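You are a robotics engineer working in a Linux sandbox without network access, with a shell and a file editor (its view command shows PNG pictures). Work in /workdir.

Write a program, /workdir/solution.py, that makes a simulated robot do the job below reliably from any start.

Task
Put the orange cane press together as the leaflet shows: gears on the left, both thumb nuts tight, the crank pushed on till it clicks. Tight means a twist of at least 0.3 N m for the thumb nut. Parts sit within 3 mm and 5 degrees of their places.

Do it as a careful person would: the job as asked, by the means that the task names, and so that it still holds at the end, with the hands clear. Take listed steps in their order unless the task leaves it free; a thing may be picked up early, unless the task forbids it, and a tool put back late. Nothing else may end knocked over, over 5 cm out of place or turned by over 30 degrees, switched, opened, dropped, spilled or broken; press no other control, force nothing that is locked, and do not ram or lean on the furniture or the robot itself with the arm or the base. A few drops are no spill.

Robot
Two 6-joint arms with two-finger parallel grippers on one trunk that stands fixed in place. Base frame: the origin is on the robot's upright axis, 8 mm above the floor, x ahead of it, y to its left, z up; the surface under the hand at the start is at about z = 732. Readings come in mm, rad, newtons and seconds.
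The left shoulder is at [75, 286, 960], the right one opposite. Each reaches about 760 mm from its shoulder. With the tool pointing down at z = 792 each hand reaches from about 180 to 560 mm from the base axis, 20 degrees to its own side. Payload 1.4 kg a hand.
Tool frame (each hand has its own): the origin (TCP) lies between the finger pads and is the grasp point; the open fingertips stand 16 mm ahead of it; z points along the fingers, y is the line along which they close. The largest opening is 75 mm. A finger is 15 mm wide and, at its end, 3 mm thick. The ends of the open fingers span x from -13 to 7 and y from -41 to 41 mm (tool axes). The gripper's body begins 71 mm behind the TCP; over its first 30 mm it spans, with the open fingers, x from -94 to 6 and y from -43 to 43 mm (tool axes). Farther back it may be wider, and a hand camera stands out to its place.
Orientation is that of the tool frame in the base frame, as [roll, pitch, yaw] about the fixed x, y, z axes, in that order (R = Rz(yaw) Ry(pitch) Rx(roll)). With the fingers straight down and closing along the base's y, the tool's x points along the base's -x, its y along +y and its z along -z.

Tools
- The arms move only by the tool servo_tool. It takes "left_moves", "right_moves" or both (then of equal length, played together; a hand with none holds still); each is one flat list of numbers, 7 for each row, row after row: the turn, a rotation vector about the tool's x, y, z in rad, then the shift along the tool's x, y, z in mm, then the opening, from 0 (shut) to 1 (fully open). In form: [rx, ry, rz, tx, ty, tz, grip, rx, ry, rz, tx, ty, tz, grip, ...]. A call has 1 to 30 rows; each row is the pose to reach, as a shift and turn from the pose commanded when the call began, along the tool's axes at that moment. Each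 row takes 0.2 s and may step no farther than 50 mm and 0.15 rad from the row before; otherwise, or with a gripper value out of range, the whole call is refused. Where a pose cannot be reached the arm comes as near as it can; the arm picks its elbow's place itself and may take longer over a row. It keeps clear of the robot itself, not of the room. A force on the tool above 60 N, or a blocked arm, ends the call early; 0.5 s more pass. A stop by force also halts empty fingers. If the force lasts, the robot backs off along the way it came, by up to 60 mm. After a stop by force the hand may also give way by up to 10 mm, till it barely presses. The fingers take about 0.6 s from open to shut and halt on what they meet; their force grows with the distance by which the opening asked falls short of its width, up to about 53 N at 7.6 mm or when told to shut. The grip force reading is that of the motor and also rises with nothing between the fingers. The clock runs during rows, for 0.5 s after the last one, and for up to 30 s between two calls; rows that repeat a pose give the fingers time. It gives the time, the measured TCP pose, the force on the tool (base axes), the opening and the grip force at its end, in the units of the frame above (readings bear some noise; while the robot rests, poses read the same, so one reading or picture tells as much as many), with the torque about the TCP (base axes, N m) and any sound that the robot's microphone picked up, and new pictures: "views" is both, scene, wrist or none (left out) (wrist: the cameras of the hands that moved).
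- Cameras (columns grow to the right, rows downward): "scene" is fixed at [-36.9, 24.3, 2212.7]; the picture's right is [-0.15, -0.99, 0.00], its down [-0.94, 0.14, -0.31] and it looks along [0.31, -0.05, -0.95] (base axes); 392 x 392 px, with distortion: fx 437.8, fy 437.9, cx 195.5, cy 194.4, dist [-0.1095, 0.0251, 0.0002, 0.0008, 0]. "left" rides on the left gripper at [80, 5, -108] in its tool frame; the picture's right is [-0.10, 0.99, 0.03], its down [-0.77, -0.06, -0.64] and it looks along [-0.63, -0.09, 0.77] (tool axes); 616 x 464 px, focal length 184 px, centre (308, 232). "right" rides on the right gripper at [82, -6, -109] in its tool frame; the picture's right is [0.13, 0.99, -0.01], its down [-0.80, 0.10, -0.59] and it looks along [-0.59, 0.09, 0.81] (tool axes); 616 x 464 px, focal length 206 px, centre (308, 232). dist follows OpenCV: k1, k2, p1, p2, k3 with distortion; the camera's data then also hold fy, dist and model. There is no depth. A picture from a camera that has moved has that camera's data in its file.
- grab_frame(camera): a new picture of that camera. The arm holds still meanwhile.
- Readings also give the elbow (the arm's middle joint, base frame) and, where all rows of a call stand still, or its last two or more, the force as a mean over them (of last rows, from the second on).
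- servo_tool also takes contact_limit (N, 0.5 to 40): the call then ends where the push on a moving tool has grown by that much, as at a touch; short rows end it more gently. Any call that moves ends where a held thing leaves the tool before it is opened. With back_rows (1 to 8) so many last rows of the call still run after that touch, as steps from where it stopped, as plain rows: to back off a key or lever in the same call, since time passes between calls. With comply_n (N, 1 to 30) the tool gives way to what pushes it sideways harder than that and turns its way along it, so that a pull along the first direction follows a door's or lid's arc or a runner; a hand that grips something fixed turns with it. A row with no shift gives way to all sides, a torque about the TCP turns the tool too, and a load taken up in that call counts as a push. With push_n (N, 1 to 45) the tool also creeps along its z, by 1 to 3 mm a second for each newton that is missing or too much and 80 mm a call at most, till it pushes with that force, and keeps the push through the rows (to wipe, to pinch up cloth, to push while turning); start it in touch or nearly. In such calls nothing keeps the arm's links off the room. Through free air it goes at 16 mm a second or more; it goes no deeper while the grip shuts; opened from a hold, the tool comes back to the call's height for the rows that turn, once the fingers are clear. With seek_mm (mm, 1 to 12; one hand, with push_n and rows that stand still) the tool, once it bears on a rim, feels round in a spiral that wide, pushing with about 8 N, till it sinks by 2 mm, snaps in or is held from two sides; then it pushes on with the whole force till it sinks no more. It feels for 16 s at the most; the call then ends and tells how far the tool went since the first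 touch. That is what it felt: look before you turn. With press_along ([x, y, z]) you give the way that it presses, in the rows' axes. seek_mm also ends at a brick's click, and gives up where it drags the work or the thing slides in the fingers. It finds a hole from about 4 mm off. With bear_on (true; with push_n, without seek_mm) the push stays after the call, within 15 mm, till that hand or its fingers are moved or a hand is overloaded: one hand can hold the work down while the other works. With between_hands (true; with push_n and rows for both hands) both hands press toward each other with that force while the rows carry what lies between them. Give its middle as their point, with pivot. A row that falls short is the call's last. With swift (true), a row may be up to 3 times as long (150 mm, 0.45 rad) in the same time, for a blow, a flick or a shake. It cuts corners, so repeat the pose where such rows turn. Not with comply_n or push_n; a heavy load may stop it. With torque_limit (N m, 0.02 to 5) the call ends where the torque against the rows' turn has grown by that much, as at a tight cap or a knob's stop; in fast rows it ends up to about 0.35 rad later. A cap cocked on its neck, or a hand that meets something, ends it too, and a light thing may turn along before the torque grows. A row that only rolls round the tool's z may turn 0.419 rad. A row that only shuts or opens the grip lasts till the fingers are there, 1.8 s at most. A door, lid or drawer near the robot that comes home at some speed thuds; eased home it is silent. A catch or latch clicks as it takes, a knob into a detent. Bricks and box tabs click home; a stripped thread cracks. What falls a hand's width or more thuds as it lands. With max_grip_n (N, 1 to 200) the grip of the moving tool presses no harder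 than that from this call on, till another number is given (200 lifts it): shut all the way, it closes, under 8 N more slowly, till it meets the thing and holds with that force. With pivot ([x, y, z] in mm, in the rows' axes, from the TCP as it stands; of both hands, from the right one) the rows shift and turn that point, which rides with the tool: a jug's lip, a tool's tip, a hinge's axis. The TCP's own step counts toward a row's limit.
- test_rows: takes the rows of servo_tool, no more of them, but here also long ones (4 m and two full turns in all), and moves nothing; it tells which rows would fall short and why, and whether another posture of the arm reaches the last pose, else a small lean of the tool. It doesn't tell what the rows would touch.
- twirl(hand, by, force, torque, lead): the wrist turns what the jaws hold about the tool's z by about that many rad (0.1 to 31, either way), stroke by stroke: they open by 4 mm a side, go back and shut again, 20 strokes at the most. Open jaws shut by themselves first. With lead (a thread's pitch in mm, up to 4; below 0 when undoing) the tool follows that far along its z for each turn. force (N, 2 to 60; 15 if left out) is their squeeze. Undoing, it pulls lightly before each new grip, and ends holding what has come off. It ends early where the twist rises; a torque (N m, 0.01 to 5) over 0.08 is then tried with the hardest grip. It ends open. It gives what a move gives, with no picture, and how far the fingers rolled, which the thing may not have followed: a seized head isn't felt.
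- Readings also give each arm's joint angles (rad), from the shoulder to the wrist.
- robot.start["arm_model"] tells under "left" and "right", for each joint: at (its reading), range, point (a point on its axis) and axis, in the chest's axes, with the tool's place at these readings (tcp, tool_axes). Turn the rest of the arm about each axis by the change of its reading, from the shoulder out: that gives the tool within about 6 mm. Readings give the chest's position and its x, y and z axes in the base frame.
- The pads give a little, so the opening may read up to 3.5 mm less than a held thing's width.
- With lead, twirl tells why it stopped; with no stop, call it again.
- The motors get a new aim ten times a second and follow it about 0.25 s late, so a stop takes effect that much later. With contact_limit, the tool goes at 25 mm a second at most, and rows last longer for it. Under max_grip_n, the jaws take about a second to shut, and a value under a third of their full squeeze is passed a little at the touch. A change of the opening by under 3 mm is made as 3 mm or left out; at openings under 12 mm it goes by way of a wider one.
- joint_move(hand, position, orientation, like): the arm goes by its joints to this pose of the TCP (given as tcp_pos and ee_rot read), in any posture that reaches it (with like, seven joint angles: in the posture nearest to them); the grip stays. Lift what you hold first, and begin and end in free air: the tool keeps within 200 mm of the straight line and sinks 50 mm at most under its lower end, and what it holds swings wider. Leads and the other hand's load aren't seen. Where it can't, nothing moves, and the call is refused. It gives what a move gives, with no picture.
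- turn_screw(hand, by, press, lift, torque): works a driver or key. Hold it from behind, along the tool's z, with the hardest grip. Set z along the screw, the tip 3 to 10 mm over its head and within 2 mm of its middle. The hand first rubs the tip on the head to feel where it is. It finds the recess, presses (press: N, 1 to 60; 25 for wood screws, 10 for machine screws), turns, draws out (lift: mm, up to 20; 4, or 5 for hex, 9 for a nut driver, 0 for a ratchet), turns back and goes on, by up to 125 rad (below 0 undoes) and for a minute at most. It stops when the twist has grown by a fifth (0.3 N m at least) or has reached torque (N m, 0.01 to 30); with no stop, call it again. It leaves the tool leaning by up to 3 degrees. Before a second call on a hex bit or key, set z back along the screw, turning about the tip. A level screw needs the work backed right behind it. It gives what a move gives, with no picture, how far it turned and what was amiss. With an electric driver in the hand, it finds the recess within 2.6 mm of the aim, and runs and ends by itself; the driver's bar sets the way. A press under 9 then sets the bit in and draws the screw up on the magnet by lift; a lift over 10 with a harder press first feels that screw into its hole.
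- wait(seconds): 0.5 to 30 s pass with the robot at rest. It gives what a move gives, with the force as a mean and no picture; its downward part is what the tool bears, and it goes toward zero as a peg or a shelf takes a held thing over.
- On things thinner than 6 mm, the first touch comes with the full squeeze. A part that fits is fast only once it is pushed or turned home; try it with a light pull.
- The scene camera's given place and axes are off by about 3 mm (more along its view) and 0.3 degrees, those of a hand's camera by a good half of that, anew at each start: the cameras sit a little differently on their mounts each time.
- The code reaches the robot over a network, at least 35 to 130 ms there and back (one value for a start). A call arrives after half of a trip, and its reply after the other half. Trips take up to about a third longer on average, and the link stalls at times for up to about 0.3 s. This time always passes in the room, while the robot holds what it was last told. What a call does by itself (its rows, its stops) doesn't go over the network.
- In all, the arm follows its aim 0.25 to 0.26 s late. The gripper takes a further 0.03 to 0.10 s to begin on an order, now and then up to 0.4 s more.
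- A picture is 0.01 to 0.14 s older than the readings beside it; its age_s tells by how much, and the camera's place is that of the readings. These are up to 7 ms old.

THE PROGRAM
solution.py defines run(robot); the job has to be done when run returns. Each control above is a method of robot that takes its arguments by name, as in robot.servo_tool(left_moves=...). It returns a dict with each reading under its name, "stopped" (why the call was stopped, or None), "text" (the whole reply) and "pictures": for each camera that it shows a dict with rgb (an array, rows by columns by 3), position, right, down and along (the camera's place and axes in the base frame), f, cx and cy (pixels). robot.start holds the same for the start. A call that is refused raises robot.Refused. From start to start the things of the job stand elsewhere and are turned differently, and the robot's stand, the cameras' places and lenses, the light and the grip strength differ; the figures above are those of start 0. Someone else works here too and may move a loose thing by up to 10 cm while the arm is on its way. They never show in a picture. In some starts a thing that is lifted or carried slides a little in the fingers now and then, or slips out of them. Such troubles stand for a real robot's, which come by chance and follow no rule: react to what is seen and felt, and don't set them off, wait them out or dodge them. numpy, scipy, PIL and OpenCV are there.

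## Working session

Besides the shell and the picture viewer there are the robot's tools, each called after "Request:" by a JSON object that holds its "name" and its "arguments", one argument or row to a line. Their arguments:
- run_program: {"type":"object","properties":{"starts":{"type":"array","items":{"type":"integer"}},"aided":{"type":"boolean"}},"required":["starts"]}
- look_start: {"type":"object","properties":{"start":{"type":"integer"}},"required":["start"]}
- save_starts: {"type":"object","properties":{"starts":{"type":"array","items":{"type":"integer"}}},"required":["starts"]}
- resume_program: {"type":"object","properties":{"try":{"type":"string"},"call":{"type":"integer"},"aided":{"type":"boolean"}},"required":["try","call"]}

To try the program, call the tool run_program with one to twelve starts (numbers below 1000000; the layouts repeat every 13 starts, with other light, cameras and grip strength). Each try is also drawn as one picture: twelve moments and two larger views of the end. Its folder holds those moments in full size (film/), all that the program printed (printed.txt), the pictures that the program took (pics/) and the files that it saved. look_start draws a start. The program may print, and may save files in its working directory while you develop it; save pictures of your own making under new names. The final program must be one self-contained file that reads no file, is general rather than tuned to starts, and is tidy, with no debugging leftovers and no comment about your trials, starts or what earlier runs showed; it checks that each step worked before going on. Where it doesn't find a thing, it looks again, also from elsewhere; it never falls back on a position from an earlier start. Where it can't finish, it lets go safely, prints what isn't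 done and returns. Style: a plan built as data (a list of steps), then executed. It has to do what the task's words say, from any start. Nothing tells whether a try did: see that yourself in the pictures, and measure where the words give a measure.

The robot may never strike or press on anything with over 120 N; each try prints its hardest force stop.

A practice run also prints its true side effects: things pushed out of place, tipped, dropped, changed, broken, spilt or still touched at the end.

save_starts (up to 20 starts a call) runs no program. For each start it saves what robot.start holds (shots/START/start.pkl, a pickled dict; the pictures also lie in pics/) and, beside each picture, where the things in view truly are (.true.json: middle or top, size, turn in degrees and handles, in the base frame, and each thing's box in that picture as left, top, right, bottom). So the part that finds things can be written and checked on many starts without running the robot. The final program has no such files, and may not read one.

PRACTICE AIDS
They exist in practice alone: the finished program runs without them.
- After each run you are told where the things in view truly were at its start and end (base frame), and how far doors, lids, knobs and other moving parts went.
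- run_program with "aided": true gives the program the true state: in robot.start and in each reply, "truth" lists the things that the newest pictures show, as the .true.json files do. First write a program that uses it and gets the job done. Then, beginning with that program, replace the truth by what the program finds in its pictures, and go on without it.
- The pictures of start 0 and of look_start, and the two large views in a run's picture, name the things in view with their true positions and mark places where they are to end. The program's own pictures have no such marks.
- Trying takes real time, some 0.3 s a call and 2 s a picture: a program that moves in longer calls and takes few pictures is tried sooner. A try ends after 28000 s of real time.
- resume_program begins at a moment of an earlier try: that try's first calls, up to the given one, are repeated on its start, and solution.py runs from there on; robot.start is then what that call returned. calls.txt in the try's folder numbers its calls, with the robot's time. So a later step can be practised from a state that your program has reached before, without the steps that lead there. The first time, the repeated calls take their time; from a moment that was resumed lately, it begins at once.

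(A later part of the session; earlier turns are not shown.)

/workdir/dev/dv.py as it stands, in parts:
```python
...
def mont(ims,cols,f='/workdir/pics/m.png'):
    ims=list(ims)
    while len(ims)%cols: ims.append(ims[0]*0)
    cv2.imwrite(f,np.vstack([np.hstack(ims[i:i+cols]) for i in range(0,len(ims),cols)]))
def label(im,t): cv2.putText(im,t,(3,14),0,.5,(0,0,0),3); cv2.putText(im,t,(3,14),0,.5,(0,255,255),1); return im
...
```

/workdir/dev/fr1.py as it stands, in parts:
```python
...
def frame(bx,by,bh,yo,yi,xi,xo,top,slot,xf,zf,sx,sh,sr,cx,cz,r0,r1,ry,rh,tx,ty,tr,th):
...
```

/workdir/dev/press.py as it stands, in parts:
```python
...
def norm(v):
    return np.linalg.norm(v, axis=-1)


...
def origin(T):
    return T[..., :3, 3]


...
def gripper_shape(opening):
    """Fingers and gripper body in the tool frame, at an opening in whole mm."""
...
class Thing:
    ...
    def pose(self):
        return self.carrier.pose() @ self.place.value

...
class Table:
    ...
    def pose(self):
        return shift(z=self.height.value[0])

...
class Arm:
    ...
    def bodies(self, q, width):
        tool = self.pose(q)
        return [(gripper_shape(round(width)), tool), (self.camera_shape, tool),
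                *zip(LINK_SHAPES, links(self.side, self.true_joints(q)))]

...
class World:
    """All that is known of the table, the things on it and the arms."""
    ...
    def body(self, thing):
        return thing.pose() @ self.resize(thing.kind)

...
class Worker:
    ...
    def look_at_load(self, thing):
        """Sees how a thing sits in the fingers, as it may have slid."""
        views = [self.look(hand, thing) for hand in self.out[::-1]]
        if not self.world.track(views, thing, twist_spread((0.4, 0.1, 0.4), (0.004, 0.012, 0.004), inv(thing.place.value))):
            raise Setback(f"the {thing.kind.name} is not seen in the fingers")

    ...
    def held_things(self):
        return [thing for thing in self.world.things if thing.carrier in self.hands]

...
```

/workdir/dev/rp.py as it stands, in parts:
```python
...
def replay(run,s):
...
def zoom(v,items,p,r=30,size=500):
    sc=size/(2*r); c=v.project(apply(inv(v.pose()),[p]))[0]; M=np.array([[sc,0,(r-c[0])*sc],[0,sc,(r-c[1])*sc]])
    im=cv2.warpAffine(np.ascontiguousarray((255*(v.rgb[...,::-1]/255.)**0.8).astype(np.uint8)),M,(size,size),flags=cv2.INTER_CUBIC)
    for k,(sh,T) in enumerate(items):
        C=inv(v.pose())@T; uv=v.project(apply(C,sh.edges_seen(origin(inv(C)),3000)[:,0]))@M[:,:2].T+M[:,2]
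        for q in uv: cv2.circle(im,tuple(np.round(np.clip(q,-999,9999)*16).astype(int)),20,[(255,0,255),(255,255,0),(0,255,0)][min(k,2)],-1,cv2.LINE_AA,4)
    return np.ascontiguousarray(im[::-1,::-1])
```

```bash
cd /workdir && cat dev/rp.py dev/z1.py dev/ovn.py dev/lg dev/sm.py dev/ed.py; ls runs | tail -8; dev/lg 036_start133 'head -90'
```

```text
"replay helpers: feed recorded pictures to a saved worker"
from dv import *
def replay(run,s):
    d=glob.glob(f'/workdir/runs/{run}*')[0]; w,i,n=load(f'{d}/s{s}.pkl'); L,A=pickle.load(open(d+'/L.pkl','rb')); N={l[0]:l for l in L}
    def at(n):
        for h in w.hands:
            o=[l[3] for l in L if l[0]<=n and h.side+'_tcp_pos' in l[3]][-1]; h.take(o)
            m=[l[0] for l in L if l[0]<=n and l[1]=='grab_frame' and l[2]['camera']==h.side]
            if m: h.picture=lambda m=m[-1]:loadpic(f'{d}/raw/{m}.png')
        return N[n][3].get('truth')
    return w,PLAN[i],at,N
def zoom(v,items,p,r=30,size=500):
    sc=size/(2*r); c=v.project(apply(inv(v.pose()),[p]))[0]; M=np.array([[sc,0,(r-c[0])*sc],[0,sc,(r-c[1])*sc]])
    im=cv2.warpAffine(np.ascontiguousarray((255*(v.rgb[...,::-1]/255.)**0.8).astype(np.uint8)),M,(size,size),flags=cv2.INTER_CUBIC)
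    for k,(sh,T) in enumerate(items):
        C=inv(v.pose())@T; uv=v.project(apply(C,sh.edges_seen(origin(inv(C)),3000)[:,0]))@M[:,:2].T+M[:,2]
        for q in uv: cv2.circle(im,tuple(np.round(np.clip(q,-999,9999)*16).astype(int)),20,[(255,0,255),(255,255,0),(0,255,0)][min(k,2)],-1,cv2.LINE_AA,4)
    return np.ascontiguousarray(im[::-1,::-1])
from rp import *
ims=[]
for s,ns in((354,(355,359,362,371,418)),(521,(522,526,529))):
    w,st,at,N=replay('033_start142',s); W=w.world; t=w.held_things()[0]; h=t.carrier
    for n in ns:
        at(n); w.out=[h]+[h.partner]*(N[n-1][1]=='grab_frame'); V=[]; tr=World.track
        W.track=lambda views,*a:(V.extend(views),tr(W,views,*a))[1]
        w.look_at_load(t)
        if n in(362,418,529):
            for v in V:
                p=origin(t.pose()); d=norm(origin(v.pose())-p); r=32*200/d
                ims+=[label(zoom(v,[],p,r,380),f'{n} {d:.0f}'),zoom(v,[(t.kind.shape,W.body(t)),(FRAME.shape,W.body(W.frame)),(PLATE.shape,W.body(W.find(PLATE)[0]))],p,r,380)]
mont(ims,4)
from dv import *
def near(r,n,k):
    d=glob.glob(f'/workdir/runs/{r}*')[0]; fs=sorted(int(os.path.basename(f)[:-4]) for f in glob.glob(f'{d}/ov/*')); return [cv2.imread(f'{d}/ov/{f}.jpg') for f in fs if f>=n][:k]
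ims=[]
for a in sys.argv[1:]:
    if '_' in a: r=a.replace('_','_start')
    else: ims+=near(r,int(a.split('+')[0]),int((a+'+1').split('+')[1]))
c=min(len(ims),3) if len(ims)<=6 else 4 if len(ims)<=12 else 6; s=min(520,1500//c)
mont([cv2.resize(i,(s,s),interpolation=cv2.INTER_AREA) for i in ims],c)
#!/bin/bash
# lg RUN [grep -v pattern]
cat /workdir/runs/$1*/log.txt | sed -E 's/ +/ /g; s/\[ /[/g; s/ \]/]/g; s/-0\.( |\])/0\1/g; s/\.( |\])/\1/g; s/look_at_load/load/' | grep -vE "${2:-^$}" | cut -c1-170
import sys,glob,re
for d in sorted(x for a in sys.argv[1:] for x in glob.glob(f'/workdir/runs/{a}*')):
    print('==',d.split('/')[-1],'L',int(d.split('start')[-1])%13); cur=None; line=''
    for l in open(d+'/log.txt'):
        l=re.sub(' +',' ',l.rstrip()).replace('[ ','[').replace(' ]',']'); m=re.match(r'\[(\d+)\] (.*) t=',l)
        if m:
            if m[2]!=cur: print(line) if line else 0; cur=m[2]; line=f'{m[1]} {cur}:'
        elif 'best_grip' in l: line+=' '+l.split()[2][0].upper()+l.split()[-1]
        elif l.startswith(' depth'): line+=' d%.0f'%float(l.split()[1])
        elif '!!' in l: line+=' '+l.replace('!! ','').strip()[:70]
        elif 'check_seat off' in l: line+=' '+l.split('check_seat ')[1].replace('.0','')
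        elif '] locate' in l: line+=' r'+l.split()[2]
        elif re.search(r'\] push \d\d',l): line+=' p'+l.split()[2]
        elif ' survey ' in l: line+=' SURVEY' if cur else l[:48]+' n=%d'%(l.count('[')-2)
        elif not l.startswith(' ') or 'Error' in l: line+=' <'+l.split(': ',1)[-1][:70]+'>'
    print(line)
import glob
def sub(k,a,b):
    f=glob.glob(f'/workdir/src/p{k}_*.py')[0] if len(str(k))==1 else k
    s=open(f).read(); assert s.count(a)==1,(f,a[:60],s.count(a)); open(f,'w').write(s.replace(a,b))
def cut(k,a,b,new):
    "replace from the start of a up to (not including) b"
    f=glob.glob(f'/workdir/src/p{k}_*.py')[0] if len(str(k))==1 else k
    s=open(f).read(); assert s.count(a)==1,(f,a[:60],s.count(a)); i=s.index(a); j=s.index(b,i+1) if b else len(s); open(f,'w').write(s[:i]+new+s[j:])
033_start136
033_start142
034_start136
035_start136
036_start133
036_start134
036_start135
036_start141
 [7-28] survey scale 0.972 [473 -106 739] thumb[349 -100] thumb[389 -195] top p[535 63] green[546 -351] blue [592 -300] juice[393 -366] black[417 204] black[639 296] cran
[28] juice pan t=52 cpu=16
 [28-28] best_grip right at [393 -366 739] tilt 0
 [30] confirm 0.68 frame 0.75 moved [0.3 4.3 0 -0.1 -0.1 -0.3] true [473.8 -97.1 737.3]
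 [31-32] settle 0.6 [0.9 -0.3 -0.2 0.3 -0.8 0.2] F[1 0 -1]
 [32-33] settle 0.6 [-0.8 -0.3 0.8 0.4 -0.2 0] F[0 0 0]
 [33-34] grip 0 -> 2.5
[35] juice pan t=84 cpu=20
 [36] track 57 56 fr 81 moved [0.6 -0.7 -1.6 -0.6 -1.1 -0.9] true [475.4 -97.2 737] tilt 1.8/0
 [37-37] weigh 1.53 +-0.34 F[0 0 0]
 [40] track 47 65 50 65 fr 58 73 moved [-1.5 -0.3 1.3 0 0.4 0.4] true [465.3 -94.4 737.7] tilt 34.4/34
 [43] track 48 62 60 65 fr 58 72 moved [-1.7 -0.7 1 0.3 0.6 0.8] true [466.3 -93.8 736.9] tilt 34.5/35
 [43-44] settle 0.8 [0.8 -0.2 4.1 0.9 -0.3 0.4] F[0 -1 -2]
 depth 5.8 [-1.3 -0.7 0]
 [45-46] feel True off [-1 0.6 -1.3 0 0.1 0.2] F[0 0 1]
 left 61.0
 [48] track 52 70 55 61 fr 57 66 moved [0.5 -0.3 -0.6 1.2 0.2 0.8] true [466.1 -94.4 738.1] tilt 34.5/35
 [48-50] settle 0.9 [-0.3 0.4 -0.3 0.4 -0.2 0.9] F[0 0 -1]
 [50-51] feel True off [-3.8 -0.9 -3.3 0 0.7 0.4] F[-1 0 0]
 left 12.8
 [53] track 42 71 46 48 fr 58 69 moved [0.4 0.3 -0.6 0.3 0.2 0.2] true [465.1 -94 737.6] tilt 33.7/35
 [53-54] settle 0.8 [0.2 -0.6 1.4 0 -0.3 0.3] F[0 0 0]
 [54-55] feel True off [1.8 1.5 1.5 0.2 -0.5 0.2] F[-2 -2 0]
 left 6.9
 [57] track 53 69 54 65 fr 61 66 moved [0.1 0.1 -0.1 0.2 0.1 0.2] true [465.7 -94 737.6] tilt 35.2/36
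 [57-61] settle 0.4 [0.3 0.3 0.5 0.3 0.3 0.2] F[0 0 -2]
 [61-62] feel True off [-2.5 0.6 -1.4 0.2 0.4 0.4] F[1 0 0]
 left 0.7
[64] juice pan t=130 cpu=25
 [67] tried 0.53 frame 0.69 moved [1.1 0.3 3.9 0.4 -3.1 -0.2] true [467.5 -93.2 735.8]
 [67-67] locate 0.53
 [69] tried 0.50 frame 0.69 moved [0.1 -0.2 2.9 0.3 -1.9 -0.2] true [468.2 -92.8 736.7]
 [69-69] locate 0.50
 [64-69] check_seat off [0.1 -0.2 2.9 0.3 -1.9 -0.2] truth [468.0, -93.0, 763.0] -88.0 3
[69] left brass bearing t=148 cpu=29
 [69-69] best_grip left at [332 186 735] tilt 0
 [71] confirm 0.57 frame 0.52 moved [0.3 -3.6 0 0 0 -0.8] true [456.3 -94.1 736.8]
 [72-73] settle 0.6 [-0.9 0.4 0.2 -0.4 -0.2 0] F[0 0 0]
 [73-74] settle 0.2 [0 -0.2 0 -0.5 -0.3 0] F[1 -1 0]
 [74-75] grip 0 -> 24.5
[76] left brass bearing t=164 cpu=30
 [77] track 60 59 fr 52 moved [-0.7 -0.1 2.3 -0.7 -0.7 0.4] true [457 -95.1 733.7] tilt 0.8/0
 [78-78] weigh 1.03 +-0.43 F[0 0 -1]
 [79] track 58 58 fr 57 moved [-0.2 0 0.6 0.4 -0.6 -0.1] true [457.9 -95.4 732.2] tilt 2.7/2
 [79-80] feel True off [0.1 0.5 -0.1 0 -0.1 0.3] F[-2 0 0]
 [80-80] settle 0.7 [0.1 0.5 2.9 0 -0.1 0.3] F[-2 0 0]
 [80-81] feel True off [-4.1 1 4.5 0.1 0.3 0] F[0 0 7]
[83] left brass bearing t=176 cpu=31
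 [83-83] best_grip right at [316 161 736] tilt 15
 [87] confirm 0.67 frame -1.00 moved [1.8 2.7 0 0 0 -1.2] true [457.1 -97.5 736.2]
 [88-89] settle 0.5 [-0.7 0.1 1.4 0.2 0.6 0.1] F[0 1 1]
 [89-90] settle 0.4 [-0.9 0.1 0.3 0 0.4 0.1] F[1 1 4]
 [90-91] grip 0 -> 24.5
[92] left brass bearing t=198 cpu=32
 [93] track 74 74 fr -100 moved [-0.7 -0.7 0.7 -0.5 0.6 -0.2] true [458.6 -98.8 734.7] tilt 0.9/1
 [94-94] weigh 1.53 +-0.42 F[4 4 0]
 [97] track 48 68 46 68 fr 56 73 moved [-1 -0.1 0.6 0.1 0.3 -0.2] true [463.8 -93.3 736.9] tilt 1.4/1
 [100] track 40 72 38 67 fr 58 73 moved [0 0 0 -0.1 -0.2 0] true [464.1 -93.7 735.8] tilt 0.3/0
 [100-102] settle 0.8 [0.7 -0.2 -2.3 0.3 -0.1 -0.2] F[1 0 -1]
 depth 8.6 [-1.9 -0.2 -1.4]
 [104] !! stopped in row 19 (right hand): the force on the tool changed by as much as was asked; the commanded pose now lies on the row's line, as far along as the tool g
 [103-106] feel False off [-0.1 0.1 10.3 0.4 0.3 0] F[0 0 1]
 left 50.3
 [108] track 42 51 42 55 46 46 fr 60 67 moved [0.5 0.1 -0.2 0 0 0] true [464.8 -93.3 737] tilt 0.5/1
 [108-109] settle 0.8 [0.1 0.5 -0.6 0.5 -0.1 0.1] F[1 0 0]
 [109-110] feel True off [-0.4 1.5 10.2 0.4 0 0.1] F[3 1 8]
 left 50.3
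 [112] track 45 52 45 52 43 50 fr 59 66 moved [0.3 0 0.1 0.1 -0.3 0] true [464.8 -93.6 737.4] tilt 0.5/1
 [112-113] settle 0.5 [0 0.2 0.3 0.5 -0.4 0.2] F[3 2 0]
 [113-114] feel True off [-0.2 0 10.8 0.4 -0.3 0.1] F[2 0 6]
 left 50.9
 [116] track 48 56 48 56 47 54 fr 59 65 moved [0.2 0 0.2 0 -0.2 0] true [464.8 -93.9 736.9] tilt 0.5/1
 [116-116] settle 0.7 [0 0.4 -1.7 0.4 -0.5 0.1] F[2 0 6]
left brass bearing: the brass bearing did not go in
[117] left brass bearing t=237 cpu=37
 [119] track 44 73 46 73 fr 57 75 moved [-0.6 -0.1 0.8 -0.1 0.2 -0.2] true [464.1 -93.7 735.8] tilt 0.5/0
 [121-121] weigh 1.96 +-0.40 F[0 0 -2]
 [124] track 46 68 46 68 fr 61 72 moved [-0.1 -0.1 0.1 0 0 0] true [464.1 -93.8 735.7] tilt 1.2/1
 [127] track 38 71 39 71 38 62 fr 61 70 moved [0 0 -0.1 0 0.1 0] true [464.8 -92.9 736.3] tilt 0.3/1
 [127-129] settle 0.8 [0.5 0.3 1.1 0.5 -0.4 0] F[1 1 -1]
 depth 9.0 [-2.6 -1.9 -1.4]
 [131] !! stopped in row 18 (right hand): the force on the tool changed by as much as was asked; the commanded pose now lies on the row's line, as far along as the tool g
 [130-133] feel False off [-0.7 0.6 10.7 0.2 0.3 0] F[1 0 1]
 left 50.8
 [135] track 41 56 40 56 41 57 fr 61 65 moved [0.3 0 0 0 0 0] true [464.9 -93.3 736.5] tilt 0.4/1
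 [135-136] settle 0.4 [0.3 -0.1 -0.4 0.3 0 0] F[0 0 0]
 [137] !! stopped in row 5 (right hand): the force on the tool changed by as much as was asked; the commanded pose now lies on the row's line, as far along as the tool go
 [136-139] feel False off [-0.3 0.4 11.5 0.5 0 0] F[0 0 -1]
 left 51.7
 [141] track 40 52 39 53 40 44 fr 59 66 moved [0.1 0 0 0.1 -0.1 0] true [464.9 -93.4 736.3] tilt 0.5/1
 [141-144] settle 0.6 [-0.1 -0.2 -1 0.6 0 0] F[-1 0 -1]
 [144-145] feel True off [-0.6 0.8 10.9 0.4 -0.2 0.1] F[0 0 9]
 left 51.0
 [147] track 36 57 38 56 37 52 fr 61 65 moved [0.2 0 0.1 0.1 -0.1 0] true [464.2 -93.5 736.5] tilt 0.6/1
 [147-148] settle 0.5 [-0.1 0.1 0.1 0.5 -0.4 0.1] F[0 0 2]
left brass bearing: the brass bearing did not go in
[149] left brass bearing t=287 cpu=44
 [151] track 44 73 45 73 fr 61 75 moved [-0.4 -0.1 0.4 -0.1 0.1 0] true [464 -93.4 736.5] tilt 0.6/1
 [153-153] weigh 2.07 +-0.38 F[3 2 0]
 [156] track 42 72 44 72 fr 59 72 moved [0.1 0 -0.2 0 -0.1 0] true [464.1 -93 735.5] tilt 0.2/1
 [159] track 46 71 46 71 fr 60 69 moved [0 0 0 0 0.1 0] true [463.9 -93 736.3] tilt 0.3/0
 [159-160] settle 0.5 [0.2 -0.2 -1.4 -0.1 -0.2 0] F[2 1 0]
 depth 3.1 [-2.5 -0.3 -1.2]
 depth 9.2 [0.3 -0.9 0.7]
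 [163] !! stopped in row 18 (right hand): the force on the tool changed by as much as was asked; the commanded pose now lies on the row's line, as far along as the tool g
 [162-165] feel False off [-0.3 0.6 10.6 0 0.2 -0.1] F[0 0 -1]
 left 50.8
 [167] track 49 50 51 51 51 49 fr 61 67 moved [0.5 0 -0.3 0 0.1 0] true [464.6 -93.4 735.9] tilt 0.3/0
 [167-168] settle 0.2 [0.2 -0.1 -0.4 0 0 0.1] F[0 0 -1]
 [168-169] feel True off [-0.4 0.9 10.7 0.2 -0.2 0] F[1 0 8]
 left 50.8
 [171] track 46 54 45 55 46 54 fr 59 64 moved [0.1 0 0.2 0 -0.1 0] true [464.7 -94.2 736.9] tilt 0.2/1
 [171-171] settle 0.9 [0 0.6 -1.6 0.2 -0.4 0] F[1 0 8]
 [171-172] feel True off [1 -0.9 11.4 0.3 -0.3 0] F[1 0 8]
 left 51.5
 [174] track 47 52 47 53 46 51 fr 60 66 moved [0 0 -0.2 0 0 0] true [464.2 -92.8 736.7] tilt 0.4/1
 [174-174] settle 0.8 [0.4 0.2 -2 0.4 -0.3 0] F[1 0 8]
left brass bearing: the brass bearing did not go in
[175] left brass bearing t=328 cpu=52
 [177] track 39 72 43 72 fr 61 75 moved [-0.1 0 -0.1 0 -0.1 -0.1] true [463.4 -93.3 736.9] tilt 0.2/1
 [179-179] weigh 2.49 +-0.37 F[1 -1 1]
 [182] track 41 74 44 74 fr 56 72 moved [-0.1 0 0.3 -0.1 0 0] true [463.5 -94.1 736.2] tilt 0.5/1
 [185] track 39 71 39 71 39 61 fr 55 67 moved [0 0 -0.1 0 0 0] true [463.9 -92.9 736.4] tilt 0.1/1
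 [185-185] settle 0.9 [-0.4 -0.4 0.6 -0.1 -0.2 -0.1] F[4 2 0]
 depth 6.4 [-3.4 -1.5 -2.1]
 [187] !! stopped in row 21 (right hand): the force on the tool changed by as much as was asked; the commanded pose now lies on the row's line, as far along as the tool g
 [186-189] feel False off [0.2 0.4 18.2 0.1 0.1 -0.2] F[-1 -1 -1]
 left 50.6
 [191] track 39 54 43 53 44 52 fr 58 65 moved [0 0 0.1 0 0.1 0] true [464.6 -93.3 736.7] tilt 0.3/1
 [191-192] settle 0.7 [0.1 0.5 -0.5 0.3 -0.1 0.1] F[0 0 -1]
 [193] !! stopped in row 5 (right hand): the force on the tool changed by as much as was asked; the commanded pose now lies on the row's line, as far along as the tool go
 [192-195] feel False off [-0.4 1.3 19.2 0.3 0 0.1] F[1 0 2]
 left 51.6
 [197] track 39 55 40 56 38 54 fr 58 66 moved [0.1 0 0.1 0.1 0 0] true [464.8 -93.6 736.5] tilt 0.3/1
 [197-198] settle 0.9 [0.2 -0.6 -1.1 0 -0.2 0] F[1 2 -1]
 [199] !! stopped in row 6 (right hand): the force on the tool changed by as much as was asked; the commanded pose now lies on the row's line, as far along as the tool go
 [198-201] feel False off [-0.4 0.9 19.2 0.8 -0.1 0] F[-1 -1 2]
 left 51.5
 [203] track 40 54 42 52 40 29 fr 58 67 moved [0.4 0.1 -0.2 0.1 -0.2 0] true [464.6 -93.6 736.6] tilt 0.8/1
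 [203-204] settle 0.8 [0.6 -0.5 -1.1 0.5 -0.5 -0.1] F[1 1 -1]
left brass bearing: the brass bearing did not go in
[205] left brass bearing t=374 cpu=59
 [207] track 42 73 47 65 fr 53 73 moved [-0.4 0 0.5 0 0.1 0.1] true [463.3 -93.6 735.8] tilt 0.1/1
 [209-209] weigh 2.58 +-0.36 F[-1 -1 -1]
 [212] track 67 72 67 71 fr 60 71 moved [-0.7 -0.1 0.5 0.1 0.8 0] true [464.5 -93.3 735.7] tilt 1.2/0
 [215] track 56 73 56 73 fr 57 72 moved [0 0 0.1 -0.1 -0.1 0] true [464.2 -93.5 735.5] tilt 0.3/1
 [215-215] settle 0.7 [-0.7 0.3 0.4 0.2 -0.4 0.1] F[4 3 0]
 depth 5.2 [-1.5 -0.9 -1]
 depth 12.0 [-1.7 -1.5 -1.5]
 [217-218] feel True off [-0.3 -0.4 3.2 0.1 0.2 -0.1] F[1 2 4]
 left 51.2
[220] left brass bearing t=407 cpu=63
 [223] tried 0.76 frame -1.00 moved [-1.2 0.2 -0.1 0.3 0.5 -0.1] true [464.9 -93.8 737]
 [223-223] locate 0.76
 [220-223] check_seat off [-1.2 0.2 -0.1 0.3 0.5 -0.1] truth [463.0, -37.0, 793.0] -87.0 0
[223] right brass bearing t=417 cpu=64
 [223-223] best_grip left at [701 153 734] tilt 45
 [227] confirm 0.58 frame 0.19 moved [-1.5 -1.8 0.2 0.1 0 0.3] true [457.8 -82.6 736.8]
 [228-228] settle 0.5 [0.3 0.7 2 -0.1 0 0.1] F[-5 2 1]
 [228-232] settle 4.0 [2 -1.3 5.2 0.3 -0.6 0] F[-4 2 2]
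 [232-233] grip 57 -> 57.0
right brass bearing: the fingers did not get to the brass bearing
[234] right brass bearing t=444 cpu=66
 [234-234] best_grip left at [698 151 735] tilt 45
 [236] confirm 0.61 frame -1.00 moved [1.3 -3.3 0.2 0 0 -0.9] true [456.2 -79.6 736.7]
 [237-237] settle 0.3 [-0.1 0.5 1 0.1 0.3 0.2] F[0 0 0]
 [237-241] settle 4.0 [0.1 0.6 5.2 0.2 0.2 0.1] F[-7 2 6]
 [241-242] grip 57 -> 56.8
right brass bearing: the fingers did not get to the brass bearing
[243] right brass bearing t=459 cpu=66
 [243-243] best_grip left at [700 148 735] tilt 45
< truncated lines 247-498 >
... F[-2 2 -6]
 depth -4.3 [-2.7 2.1 -0.7]
 depth -5.2 [-5.3 3.1 1.5]
top plate: the top plate did not find its way in
[623] top plate t=1202 cpu=137
 [625] track 49 61 49 59 fr 78 9 moved [0.7 -0.1 -0.3 -0.1 0.5 0] true [474.3 -94.3 731.6] tilt 0.4/1
 [627-627] weigh 4.76 +-0.43 F[6 -3 -3]
 [630] track 39 61 45 51 56 42 fr 76 12 moved [0 0 0 0 -0.1 0] true [474 -94 732] tilt 1.2/1
 [633] track 49 61 65 55 fr 75 10 moved [2.8 -3.2 -2.2 -0.8 0.8 -0.6] true [468.7 -91.3 734.5] tilt 2.0/1
 [633-637] settle 0.9 [0.4 0 1.7 -0.8 1.1 0] F[4 -2 -3]
 depth -0.9 [-3.1 2.1 -2.7]
 depth 0.1 [-2 2.6 -0.4]
 [642] track 70 63 71 63 fr 75 31 moved [0.9 0.7 -0.6 0.3 -0.1 0.1] true [468 -91.7 735.1] tilt 1.3/1
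 [642-645] settle 1.0 [0 -0.5 -2.5 -0.3 0.3 0] F[-2 1 -5]
 depth 10.0 [1.2 -1.2 -2.2]
 [646-647] feel True off [0.9 1.4 2.2 -0.4 0.1 0] F[3 -2 -3]
 left 1.6
[649] top plate t=1242 cpu=142
 [652] tried 0.53 frame -1.00 moved [-1.7 0.3 0.4 -0.8 -1 0] true [467.1 -92.7 736.9]
 [652-652] locate 0.53
 [649-652] check_seat off [-1.7 0.3 0.4 -0.8 -1 0] truth [466.0, -92.0, 898.0] -87.0 0
[652] left thumb nut t=1250 cpu=143
 [652-652] best_grip right at [386 -196 735] tilt 30
 [655] confirm 0.72 frame 0.65 moved [0.1 -0.4 0 0 0 0.6] true [469.3 -96.6 736]
 [656-656] settle 0.6 [-0.9 0.8 0.9 0 0 0.1] F[-2 -2 1]
 [656-657] settle 0.5 [-1 -0.7 0.5 -0.4 0.1 -0.1] F[0 0 1]
 [657-658] grip 0 -> 27.1
[659] left thumb nut t=1272 cpu=144
 [660] track 77 77 fr 68 moved [-1.3 -0.4 0.1 0.4 0.8 -0.1] true [469.6 -97.4 735] tilt 1.0/1
 [661-661] weigh 0.20 +-0.10 F[-1 -1 0]
 [664] track 34 73 35 73 33 73 fr 64 58 moved [0.2 0.1 -0.1 0 0.1 0] true [462.3 -94.3 736.8] tilt 0.5/1
 [667] track 33 76 55 76 fr 63 62 moved [0.8 0.3 -0.1 0.3 0.3 -0.1] true [461.7 -94.8 737.1] tilt 1.1/1
 [667-669] settle 0.9 [0.2 -0.3 0 0.3 0.2 0.4] F[-1 1 0]
 depth 5.9 [-0.4 -0.6 0.8]
 [670-671] feel True off [0.6 1.2 1.4 0 -0.4 0.3] F[3 2 2]
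 left 9.8
[673] left thumb nut t=1294 cpu=147
 [676] screw_down 0.74 frame 0.65 moved [-0.2 0 0.8 0 -0.1 -2.2] true [463.5 -94.2 736.5]
 [677-679] settle 2.0 [-0.1 -0.5 -3 -0.1 0.2 -0.1] F[1 0 0]
 [679-680] grip 0 -> 28.5
 [681-682] grip 47 -> 47.5
 [684] screw_down 0.75 frame 0.64 moved [-0.2 -0.2 -0.6 0 -0.1 -2.4] true [463.8 -94 735.7]
 [685-685] settle 0.6 [0.5 -0.1 0.9 -0.1 0.1 -0.1] F[-4 -3 0]
 [685-686] grip 0 -> 28.5
 [687-688] grip 47 -> 47.5
 [690] screw_down 0.78 frame 0.61 moved [-0.1 0 -0.9 0 -0.1 -1.7] true [463.9 -94 736.4]
 [691-692] settle 0.5 [-0.3 1 0.3 -0.2 0 0] F[0 0 -1]
 [692-693] grip 0 -> 28.5
 [694-695] grip 47 -> 47.5
 [697] screw_down 0.77 frame 0.62 moved [-0.1 0 -0.5 -0.1 -0.1 0.1] true [464 -94 735.9]
 [698-698] settle 0.9 [-0.3 1.8 1.1 0 -0.2 0.4] F[-4 -3 0]
 [698-699] grip 0 -> 28.5
 [700-701] grip 47 -> 47.5
 [703] screw_down 0.75 frame 0.61 moved [0 0.1 -0.7 0 0 -0.5] true [464.1 -94.1 736.6]
 [704-704] settle 0.9 [0.7 1.7 0.6 0 0 0.5] F[-3 -3 -1]
 [704-705] grip 0 -> 28.5
 [706-707] grip 47 -> 47.5
 [709] screw_down 0.76 frame 0.56 moved [-0.1 0 -0.7 0 0 -0.2] true [464.2 -94.1 736.4]
 [710-710] settle 0.4 [-0.1 0.9 0.4 -0.1 0 0] F[-3 -3 0]
 [710-711] grip 0 -> 28.5
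 [712-713] grip 47 -> 47.5
 [715] screw_down 0.76 frame 0.62 moved [0 0 -1 0 0 1.3] true [464.2 -94.1 736.3]
 [716-716] settle 1.0 [0.1 2 1 0.2 -0.3 0.4] F[-2 -2 -2]
 [716-717] grip 0 -> 28.5
 [718-719] grip 47 -> 47.5
 [721] screw_down 0.77 frame 0.66 moved [0 0 -0.6 0 0 -0.4] true [464.3 -94.1 737.1]
 [722-722] settle 0.8 [-1.6 0.3 0.5 -0.2 0.1 0.4] F[-3 -3 -2]
 [722-723] grip 0 -> 28.5
 [724-725] grip 47 -> 47.5
 [727] screw_down 0.72 frame 0.62 moved [0 0 -0.6 0 0 -0.7] true [464.3 -94.1 736.6]
 [728-728] settle 0.9 [0.9 1.7 0.6 0.2 -0.3 0.3] F[-3 -3 -1]
 [728-729] grip 0 -> 28.5
 [730-731] grip 47 -> 47.5
 [733] screw_down 0.72 frame 0.65 moved [0 0 -0.7 0 0 1.2] true [464.4 -94.1 736.4]
 [734-734] settle 0.6 [-1.3 1.1 0.2 -0.2 0.1 0.3] F[-2 -2 -1]
 [734-735] grip 0 -> 28.5
 [736-737] grip 47 -> 47.5
 [739] screw_down 0.70 frame 0.67 moved [0 0 -0.9 0 0 -2] true [464.4 -94.2 737.3]
 [740-740] settle 0.7 [-0.7 1.3 -0.3 0 -0.2 0.1] F[-3 -3 0]
 [740-741] grip 0 -> 28.5
 [742-743] grip 47 -> 47.5
 [745] screw_down 0.72 frame 0.63 moved [0 0 -0.3 0 0 -1] true [464.4 -94.2 736.6]
 [746-746] settle 1.0 [0.6 2 1 0.2 -0.3 0.3] F[-2 -3 0]
 [746-747] grip 0 -> 28.5
 [748-749] grip 47 -> 47.5
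 [751] screw_down 0.69 frame 0.63 moved [0 0 -0.8 0 0 1.5] true [464.4 -94.2 737.4]
 [752-752] settle 0.2 [-0.3 0.4 0 -0.2 0.2 0.3] F[-4 -2 -1]
 [752-753] grip 0 -> 28.5
 [754-755] grip 47 -> 47.5
 [757] screw_down 0.70 frame 0.61 moved [0 0 -0.7 0 0 -0.5] true [464.4 -94.2 737.2]
 [758-758] settle 0.8 [0 0.5 1.2 0 0.2 0.2] F[-3 -3 -1]
 [758-759] grip 0 -> 28.5
 [762-763] grip 47 -> 47.5
 [765] screw_down 0.63 frame 0.59 moved [0 0 -0.6 -0.1 0 7.1] true [464.5 -94.2 737.9]
 [766-766] settle 0.9 [-1.9 -0.2 -0.9 -0.1 0.3 0.3] F[-3 -2 0]
 [766-767] grip 0 -> 28.5
 [770-771] grip 47 -> 47.5
 [773] screw_down 0.66 frame 0.61 moved [0 0 0.2 0 0 1.3] true [464.5 -94.2 737.9]
[774] right thumb nut t=1504 cpu=152
 [774-774] best_grip right at [347 -100 735] tilt 20
 [776] confirm 0.79 frame 0.71 moved [0 -0.4 0 0 0 -0.5] true [465.8 -98.1 735.6]
 [777-778] settle 0.4 [0.6 -0.6 -0.5 0.4 -0.3 0.2] F[0 0 0]
 [778-779] settle 0.5 [0.7 0.6 0.6 0.6 -0.2 0.1] F[0 1 1]
 [779-780] grip 0 -> 27.4
[781] right thumb nut t=1518 cpu=153
 [782] track 82 82 fr 70 moved [-0.5 0.4 0.7 -0.5 -0.6 -0.1] true [465.3 -99 735.3] tilt 0.3/0
 [783-783] weigh 0.20 +-0.10 F[-1 1 0]
 [786] track 50 74 42 76 fr 52 53 moved [-0.4 -0.4 1.4 -0.8 -0.2 -0.1] true [467.2 -93.6 737.7] tilt 1.0/1
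 [789] track 67 83 70 81 fr 54 62 moved [-0.1 -0.4 0 -1.2 -0.3 0] true [467.6 -92.2 737.6] tilt 1.8/0
 [789-790] settle 0.8 [-0.3 0.3 0.1 -0.5 0.5 -1.6] F[0 1 0]
 depth -0.6 [-3.5 -1 3.1]
 depth -0.1 [-3.2 -1 4.7]
 [795] track 64 82 64 81 fr 54 60 moved [0.1 -0.2 0.4 -0.6 -0.2 -0.1] true [467.2 -93 736.6] tilt 1.3/1
 [795-798] settle 0.6 [0.1 -0.2 -1 -0.2 -0.6 0.2] F[2 -2 0]
 depth -0.9 [-4 -1.5 3.8]
 depth -0.5 [-3.6 -1.6 5.2]
 [803] track 46 81 45 81 fr 54 62 moved [0 -0.1 -0.2 -0.2 -0.1 -0.1] true [467.3 -94 736.1] tilt 0.7/2
 [803-805] settle 0.9 [-0.1 -0.4 0.8 0.2 0.6 -1.1] F[1 0 0]
 depth -0.5 [-4 -1.9 3.4]
 depth -0.2 [-2.5 -1.2 3.8]
 [810] track 51 81 52 82 fr 58 59 moved [-0.1 -0.1 -0.3 -0.2 0 -0.1] true [467.4 -93 737] tilt 0.6/2
 [810-813] settle 0.7 [0.3 -0.2 1.4 0.4 0.4 -1.4] F[0 0 0]
 depth 0.2 [-1 -1.5 3.5]
 depth 1.0 [-4.4 -2.2 4.4]
 [818] track 58 81 60 81 fr 57 61 moved [-0.1 -0.1 0 -0.1 0 -0.1] true [467.2 -92.8 736.6] tilt 0.7/2
 [818-819] settle 0.9 [0.3 -0.4 0.7 0.3 0.6 -1.9] F[0 0 0]
 depth -0.0 [-3.8 -1.3 3.7]
 depth 0.3 [-3.1 -2.3 4.6]
 [824] track 48 82 47 83 fr 57 64 moved [0 0 -0.2 0 -0.1 -0.1] true [467.2 -93.2 737.5] tilt 0.7/2
 [824-828] settle 0.8 [-0.1 -0.3 -0.9 0.8 0.9 -2.3] F[1 0 0]
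 depth -0.1 [-4 -0.6 3.2]
 depth 0.5 [-2.4 -2 4.6]
 [833] track 50 83 50 83 fr 58 63 moved [0 -0.1 0.1 0 0 0] true [467.2 -93.6 737.4] tilt 0.6/2
 [833-838] settle 0.8 [-0.3 -0.1 0.1 1 0.1 -0.6] F[0 0 -1]
 depth -0.0 [-3.9 -1.8 3.4]
 depth 0.6 [-1.4 -1.3 4.8]
 [843] track 56 81 58 81 fr 54 56 moved [0 -0.1 0.7 -0.2 0.1 0] true [467.4 -93 737.6] tilt 1.5/3
 [843-846] settle 0.6 [0.1 0.1 -0.5 0.8 0.6 -1.5] F[0 1 0]
 depth -0.6 [-3.9 -1.9 3.3]
 depth -0.4 [-0.6 -1.7 4.7]
right thumb nut: the thumb nut did not find its way in
[849] right thumb nut t=1614 cpu=160
 [851] track 54 84 57 85 fr 53 59 moved [-0.1 -0.1 -0.7 -0.1 0 -0.1] true [467 -92.9 737.1] tilt 0.5/2
 [853-853] weigh 0.20 +-0.10 F[-2 -2 0]
 [856] track 47 72 48 73 fr 60 67 moved [0 0 -0.1 -0.3 -0.2 -0.1] true [467.3 -92.6 737.4] tilt 1.2/2
 [859] track 33 72 35 72 35 73 fr 62 70 moved [0 0 0 -0.4 -0.2 0] true [466.8 -93.1 737] tilt 0.8/2
 [859-862] settle 0.9 [0.3 0.4 1.8 -0.3 0 1.5] F[1 0 0]
 depth -0.6 [-1.6 0.6 4]
 depth -0.0 [-3 -0.7 5.9]
 [867] track 37 75 37 77 fr 62 67 moved [0 0 0.1 0 -0.1 -0.2] true [467.1 -91.9 736] tilt 1.4/0
 [867-875] settle 3.5 [-1.4 -1.4 -1.1 0.9 1.2 5.9] F[0 0 -1]
 [877] track 24 75 24 77 25 69 fr 61 65 moved [0 0 0 -0.3 -0.1 -0.2] true [467.5 -92.4 737] tilt 2.3/0
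 [877-880] settle 0.8 [-0.1 -0.2 -0.1 0.6 0.7 6.2] F[0 0 -1]
 depth 6.8 [0.5 0.9 1]
 [881-882] feel True off [0.2 1.4 0.2 0.4 1.6 2.5] F[0 -2 1]
 left 8.4
[884] right thumb nut t=1667 cpu=164
 [887] screw_down 0.74 frame 0.70 moved [-0.1 0 -1.8 0.1 0 10.8] true [468 -93.1 739.3]
 [888-888] settle 0.5 [-0.1 0.1 -0.8 -0.2 -0.2 0.4] F[4 1 1]
 [888-889] grip 0 -> 28.5
 [890-891] grip 47 -> 47.5
 [893] screw_down 0.77 frame 0.69 moved [-0.1 0 -0.1 -0.1 0.1 1.4] true [468.1 -93.1 738.2]
 [894-894] settle 0.7 [-1.3 1 0.3 -0.1 0.2 0] F[-3 -1 -2]
 [894-895] grip 0 -> 28.5
 [896-897] grip 47 -> 47.5
 [899] screw_down 0.79 frame 0.71 moved [0 0.1 -0.1 0 0.1 0.1] true [468.2 -93.2 738.3]
 [900-901] settle 0.5 [-1 -0.1 0.7 0.4 0.3 -0.2] F[-1 0 0]
 [901-902] grip 0 -> 28.5
 [903-904] grip 47 -> 47.5
 [906] screw_down 0.77 frame 0.69 moved [0 0 -0.8 0 0 0.2] true [468.3 -93.2 738.1]
 [907-907] settle 0.4 [0.9 0.6 -0.1 -0.2 0 0.3] F[-4 -1 0]
 [907-908] grip 0 -> 28.5
 [909-910] grip 47 -> 47.5
 [912] screw_down 0.78 frame 0.69 moved [0 0 -1 0 0 -0.1] true [468.3 -93.3 738.9]
 [913-915] settle 0.5 [-0.3 -0.6 -0.7 0.1 0.4 -0.1] F[-1 0 -1]
 [915-916] grip 0 -> 28.5
 [917-918] grip 47 -> 47.5
 [920] screw_down 0.76 frame 0.71 moved [0 0 -1 0 0 -0.9] true [468.4 -93.3 738.6]
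 [921-921] settle 0.9 [-1.1 0.3 -1.3 -0.2 0.1 0.2] F[5 0 1]
 [921-922] grip 0 -> 28.4
 [923-924] grip 47 -> 47.4
 [926] screw_down 0.76 frame 0.69 moved [0 0 -0.1 0 0 0.8] true [468.4 -93.3 737.7]
 [927-927] settle 0.5 [0.5 0.5 -0.8 -0.1 0.1 0.1] F[-4 -1 0]
 [927-928] grip 0 -> 28.4
 [929-930] grip 47 -> 47.4
 [932] screw_down 0.77 frame 0.70 moved [0 0 -0.5 0 0 -0.7] true [468.5 -93.4 738.3]
 [933-935] settle 0.5 [0.8 -0.9 0.3 -0.1 0.1 0.1] F[1 0 0]
 [935-936] grip 0 -> 28.4
 [937-938] grip 47 -> 47.4
 [940] screw_down 0.75 frame 0.70 moved [0 0 -0.9 0 0 -1.8] true [468.5 -93.4 738.1]
 [941-941] settle 0.8 [-1.2 0.5 -1.1 -0.1 0.5 0.2] F[0 0 0]
 [941-942] grip 0 -> 28.3
 [943-944] grip 47 -> 47.3
 [946] screw_down 0.76 frame 0.69 moved [0 0 -0.6 0 0 -0.4] true [468.5 -93.4 737.8]
 [947-947] settle 1.0 [1.9 1.3 1.4 0.2 -0.6 0.2] F[3 0 0]
 [947-948] grip 0 -> 28.2
 [949-950] grip 47 -> 47.2
 [952] screw_down 0.75 frame 0.71 moved [0 0 -1.1 0 0 -0.8] true [468.5 -93.4 738.7]
 [953-953] settle 0.4 [0.8 0.9 -0.7 -0.1 0 0.3] F[-3 0 0]
 [953-954] grip 0 -> 28.2
 [955-956] grip 47 -> 47.2
 [958] screw_down 0.70 frame 0.70 moved [0 0 -0.7 0 0 -1] true [468.5 -93.5 738.3]
 [959-960] settle 1.0 [-0.7 -2 -0.4 -0.4 0.1 0.2] F[1 0 0]
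 [960-961] grip 0 -> 28.1
 [962-963] grip 47 -> 47.1
 [965] screw_down 0.75 frame 0.68 moved [0 0 -0.2 0 0 -0.1] true [468.5 -93.5 738.6]
 [966-966] settle 0.7 [-1 0.3 -1 -0.1 0.3 0.3] F[-4 -2 -1]
 [966-967] grip 0 -> 28.1
 [968-969] grip 47 -> 47.1
 [971] screw_down 0.70 frame 0.72 moved [0 0 -0.8 0 0 0.4] true [468.5 -93.5 738.3]
 [972-973] settle 0.8 [1.1 -0.6 1.2 -0.3 0 0] F[-1 0 0]
 [973-974] grip 0 -> 28.1
 [977-978] grip 47 -> 47.0
 [980] screw_down 0.67 frame 0.72 moved [0 0 -0.4 0 0 4.9] true [468.5 -93.5 738.7]
 [981-982] settle 0.9 [0.5 -0.8 -1.3 -0.6 -0.1 -0.2] F[2 1 0]
 [982-983] grip 0 -> 27.9
 [986-987] grip 47 -> 46.9
 [989] screw_down 0.72 frame 0.70 moved [0 0 -0.3 0 0 0.2] true [468.5 -93.5 739]
[990] crank t=1883 cpu=170
 [990-990] best_grip right at [337 -12 747] tilt 7
 [992] confirm 0.68 frame 0.53 moved [-0.3 -0.8 0 0.1 0 0.1] true [461.3 -97.4 736.4]
 [993-993] settle 0.9 [-1.4 -1.2 0.1 0.1 0.2 -0.2] F[0 0 1]
 [993-994] settle 0.2 [-0.4 0.3 -0.2 0.3 0.1 0.3] F[1 0 0]
 [994-995] grip 0 -> 7.0
[996] crank t=1895 cpu=171
 [997] track 64 65 fr 52 moved [-0.5 -0.5 1.6 -0.5 -0.3 -0.3] true [462.3 -97.5 735.5] tilt 90.3/90
 [998-998] weigh 1.52 +-0.57 F[-1 -1 -1]
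 [999] track 69 70 fr 68 moved [0.2 -0.2 -0.5 -0.1 -0.2 0.2] true [460 -97.3 734.3] tilt 90.2/89
 [999-1000] feel True off [0.1 -0.4 1.7 0.1 -0.1 -0.2] F[0 0 0]
 [1000-1002] settle 0.2 [-0.7 -0.7 0.7 -0.1 0 -0.1] F[1 0 -1]
 [1002-1003] feel True off [2.4 2 2.9 0.5 -0.5 -0.1] F[-2 -3 1]
[1005] crank t=1909 cpu=172
 [1005-1005] best_grip right at [327 81 746] tilt 15
 [1007] confirm 0.71 frame -1.00 moved [-0.6 1.8 0 0 0 -0.1] true [461.1 -97.4 736.8]
 [1008-1012] settle 0.6 [-0.9 -0.3 -1.4 0.4 0.4 0] F[2 2 -1]
 [1012-1016] settle 1.2 [-0.9 -0.5 1.6 0.7 0.2 0] F[1 0 4]
 [1016-1017] grip 0 -> 7.2
[1018] crank t=1928 cpu=173
 [1019] track 74 74 fr -100 moved [0.8 -0.5 2.5 0.6 1.1 0.4] true [458.2 -96.7 733.7] tilt 88.9/88
 [1020-1020] weigh 1.52 +-0.58 F[0 0 0]
 [1024] track 62 68 63 68 fr 54 74 moved [0.1 -0.2 0.1 0 0.6 -0.3] true [471.9 -95.4 736.3] tilt 90.3/90
 [1027] track 60 65 61 65 fr 55 74 moved [0 -0.1 0.1 0 0 0] true [471.7 -95.5 735.6] tilt 89.9/90
 [1027-1029] settle 0.5 [0 -0.3 0.2 -0.2 -0.1 0.1] F[0 0 -2]
 depth 4.1 [1.4 -3 1.6]
 depth 4.7 [0.4 -4 2]
 [1034] track 60 65 60 65 fr 53 74 moved [0 -0.1 -0.1 0 0 -0.1] true [471 -95.6 736] tilt 90.0/90
 [1034-1041] settle 0.6 [0 -0.7 0.3 -0.6 -0.7 0.7] F[0 0 -1]
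 depth 3.9 [0.1 -3.9 2.1]
 depth 4.6 [-0.2 -4 2.2]
 [1046] track 60 63 61 63 fr 58 74 moved [0 -0.2 0 -0.1 0.1 -0.1] true [471.2 -95.8 735.9] tilt 90.2/90
 [1046-1054] settle 3.0 [0.4 -0.4 1.2 0.4 -0.4 0.4] F[0 -1 -1]
 [1056] track 62 65 62 63 fr 56 75 moved [0.1 -0.1 -0.1 -0.1 0 -0.1] true [471.7 -95.7 735.7] tilt 90.0/91
 [1056-1063] settle 0.7 [0 0.2 -0.3 -0.4 -0.2 0] F[0 1 -1]
 depth 3.9 [1.2 -2.5 1.8]
 depth 4.6 [0.3 -3.4 2.9]
 [1068] track 61 65 61 65 fr 56 76 moved [0 -0.1 0 -0.1 -0.1 0] true [471.2 -95.5 735.8] tilt 90.2/90
 [1068-1076] settle 2.0 [-0.8 -0.3 0.1 -0.8 -0.3 -0.3] F[-1 0 0]
 [1078] track 63 65 62 64 fr 54 77 moved [0.3 0 -0.2 -0.2 -0.1 -0.1] true [470.9 -94.7 735.3] tilt 90.0/90
 [1078-1080] settle 0.6 [0 -0.5 0.2 -0.6 -0.5 0.6] F[0 0 0]
 depth 4.1 [0.2 -3.5 2.9]
 depth 4.6 [0 -4.3 2.5]
 [1085] track 58 63 59 63 fr 58 74 moved [-0.2 -0.2 0.3 0 0.1 0] true [471.7 -96.4 735.6] tilt 90.5/91
 [1085-1090] settle 0.9 [0.2 -1.4 0.4 -1.1 -0.3 0] F[0 0 -1]
 depth 4.1 [0.7 -2.8 2.1]
 depth 4.8 [0.3 -3.9 1.5]
 [1095] track 59 63 59 64 fr 55 74 moved [0 -0.1 -0.1 -0.1 -0.2 -0.1] true [471.3 -95.7 735] tilt 90.1/91
 [1095-1099] settle 0.7 [-0.1 -0.1 0.3 -0.7 -0.6 -0.1] F[0 1 -1]
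 depth 16.0 [-0.2 -1.4 -1]
 [1100-1101] push 3 F[-2 -3 -1]
 [1101-1102] push 6 F[-2 -5 0]
 [1102-1103] push 9 F[-2 -10 0]
 left -6.0
 [1103-1104] push 12 F[-4 -14 0]
 left -7.4
 [1104-1105] push 15 F[-2 -16 0]
 left -8.8
 [1105-1106] push 18 F[-3 -19 0]
 left -10.2
 [1106-1107] push 21 F[-2 -23 0]
 left -11.4
 [1107-1108] push 24 F[-3 -25 0]
 left -12.5
 [1109] !! heard: snap
 [1108-1109] push 27 F[-3 -27 1]
 [1109-1110] push 10 F[-2 -12 0]
 [1110-1111] push 4 F[-2 -6 0]
 [1111-1112] push 0 F[0 1 0]
 [1112-1113] push 3 F[2 3 0]
 [1113-1114] push 4 F[2 4 -1]
 left 6.3
 [1114-1115] push 1 F[-2 -2 -1]
 [1115-1116] push 0 F[0 0 -2]
END 1121 2068.8 180.313191566
```

```bash
cd /workdir/dev && cat > z2.py <<'E'
from rp import *
w,st,at,N=replay('036_start133',92); W=w.world; t=w.held_things()[0]; h=t.carrier; ims=[]
for n in (93,97,100,108):
    at(n); w.out=[h]+[h.partner]*(N[n-1][1]=='grab_frame'); V=[]; tr=World.track
    W.track=lambda views,*a:(V.extend(views),tr(W,views,*a))[1]
    w.look_at_load(t)
print(np.round(inv(W.frame.pose())@h.pose(),2)); print(np.round(inv(t.place.value),2))
print([round(gap(s,T,FRAME.shape,W.body(W.frame)),1) for s,T in h.bodies(h.q,h.width)])
for v in V:
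    p=origin(t.pose())+20*Z; d=norm(origin(v.pose())-p); r=100*200/d
    ims+=[label(zoom(v,[],p,r,600),f'{n} {d:.0f}'),zoom(v,[(t.kind.shape,W.body(t)),(FRAME.shape,W.body(W.frame)),(gripper_shape(24),h.pose())],p,r,600)]
mont(ims,2)
E
python3 z2.py
```

```text
[[ -0.96  -0.01   0.27  -2.86]
 [ -0.     1.     0.01  57.36]
 [ -0.27   0.01  -0.96 113.17]
 [  0.     0.     0.     1.  ]]
[[-0.96 -0.    0.26 -2.77]
 [-0.    1.    0.    0.13]
 [-0.26  0.   -0.96 17.91]
 [ 0.    0.    0.    1.  ]]
[np.float32(3.8), 25, 25, 25, 25]
```

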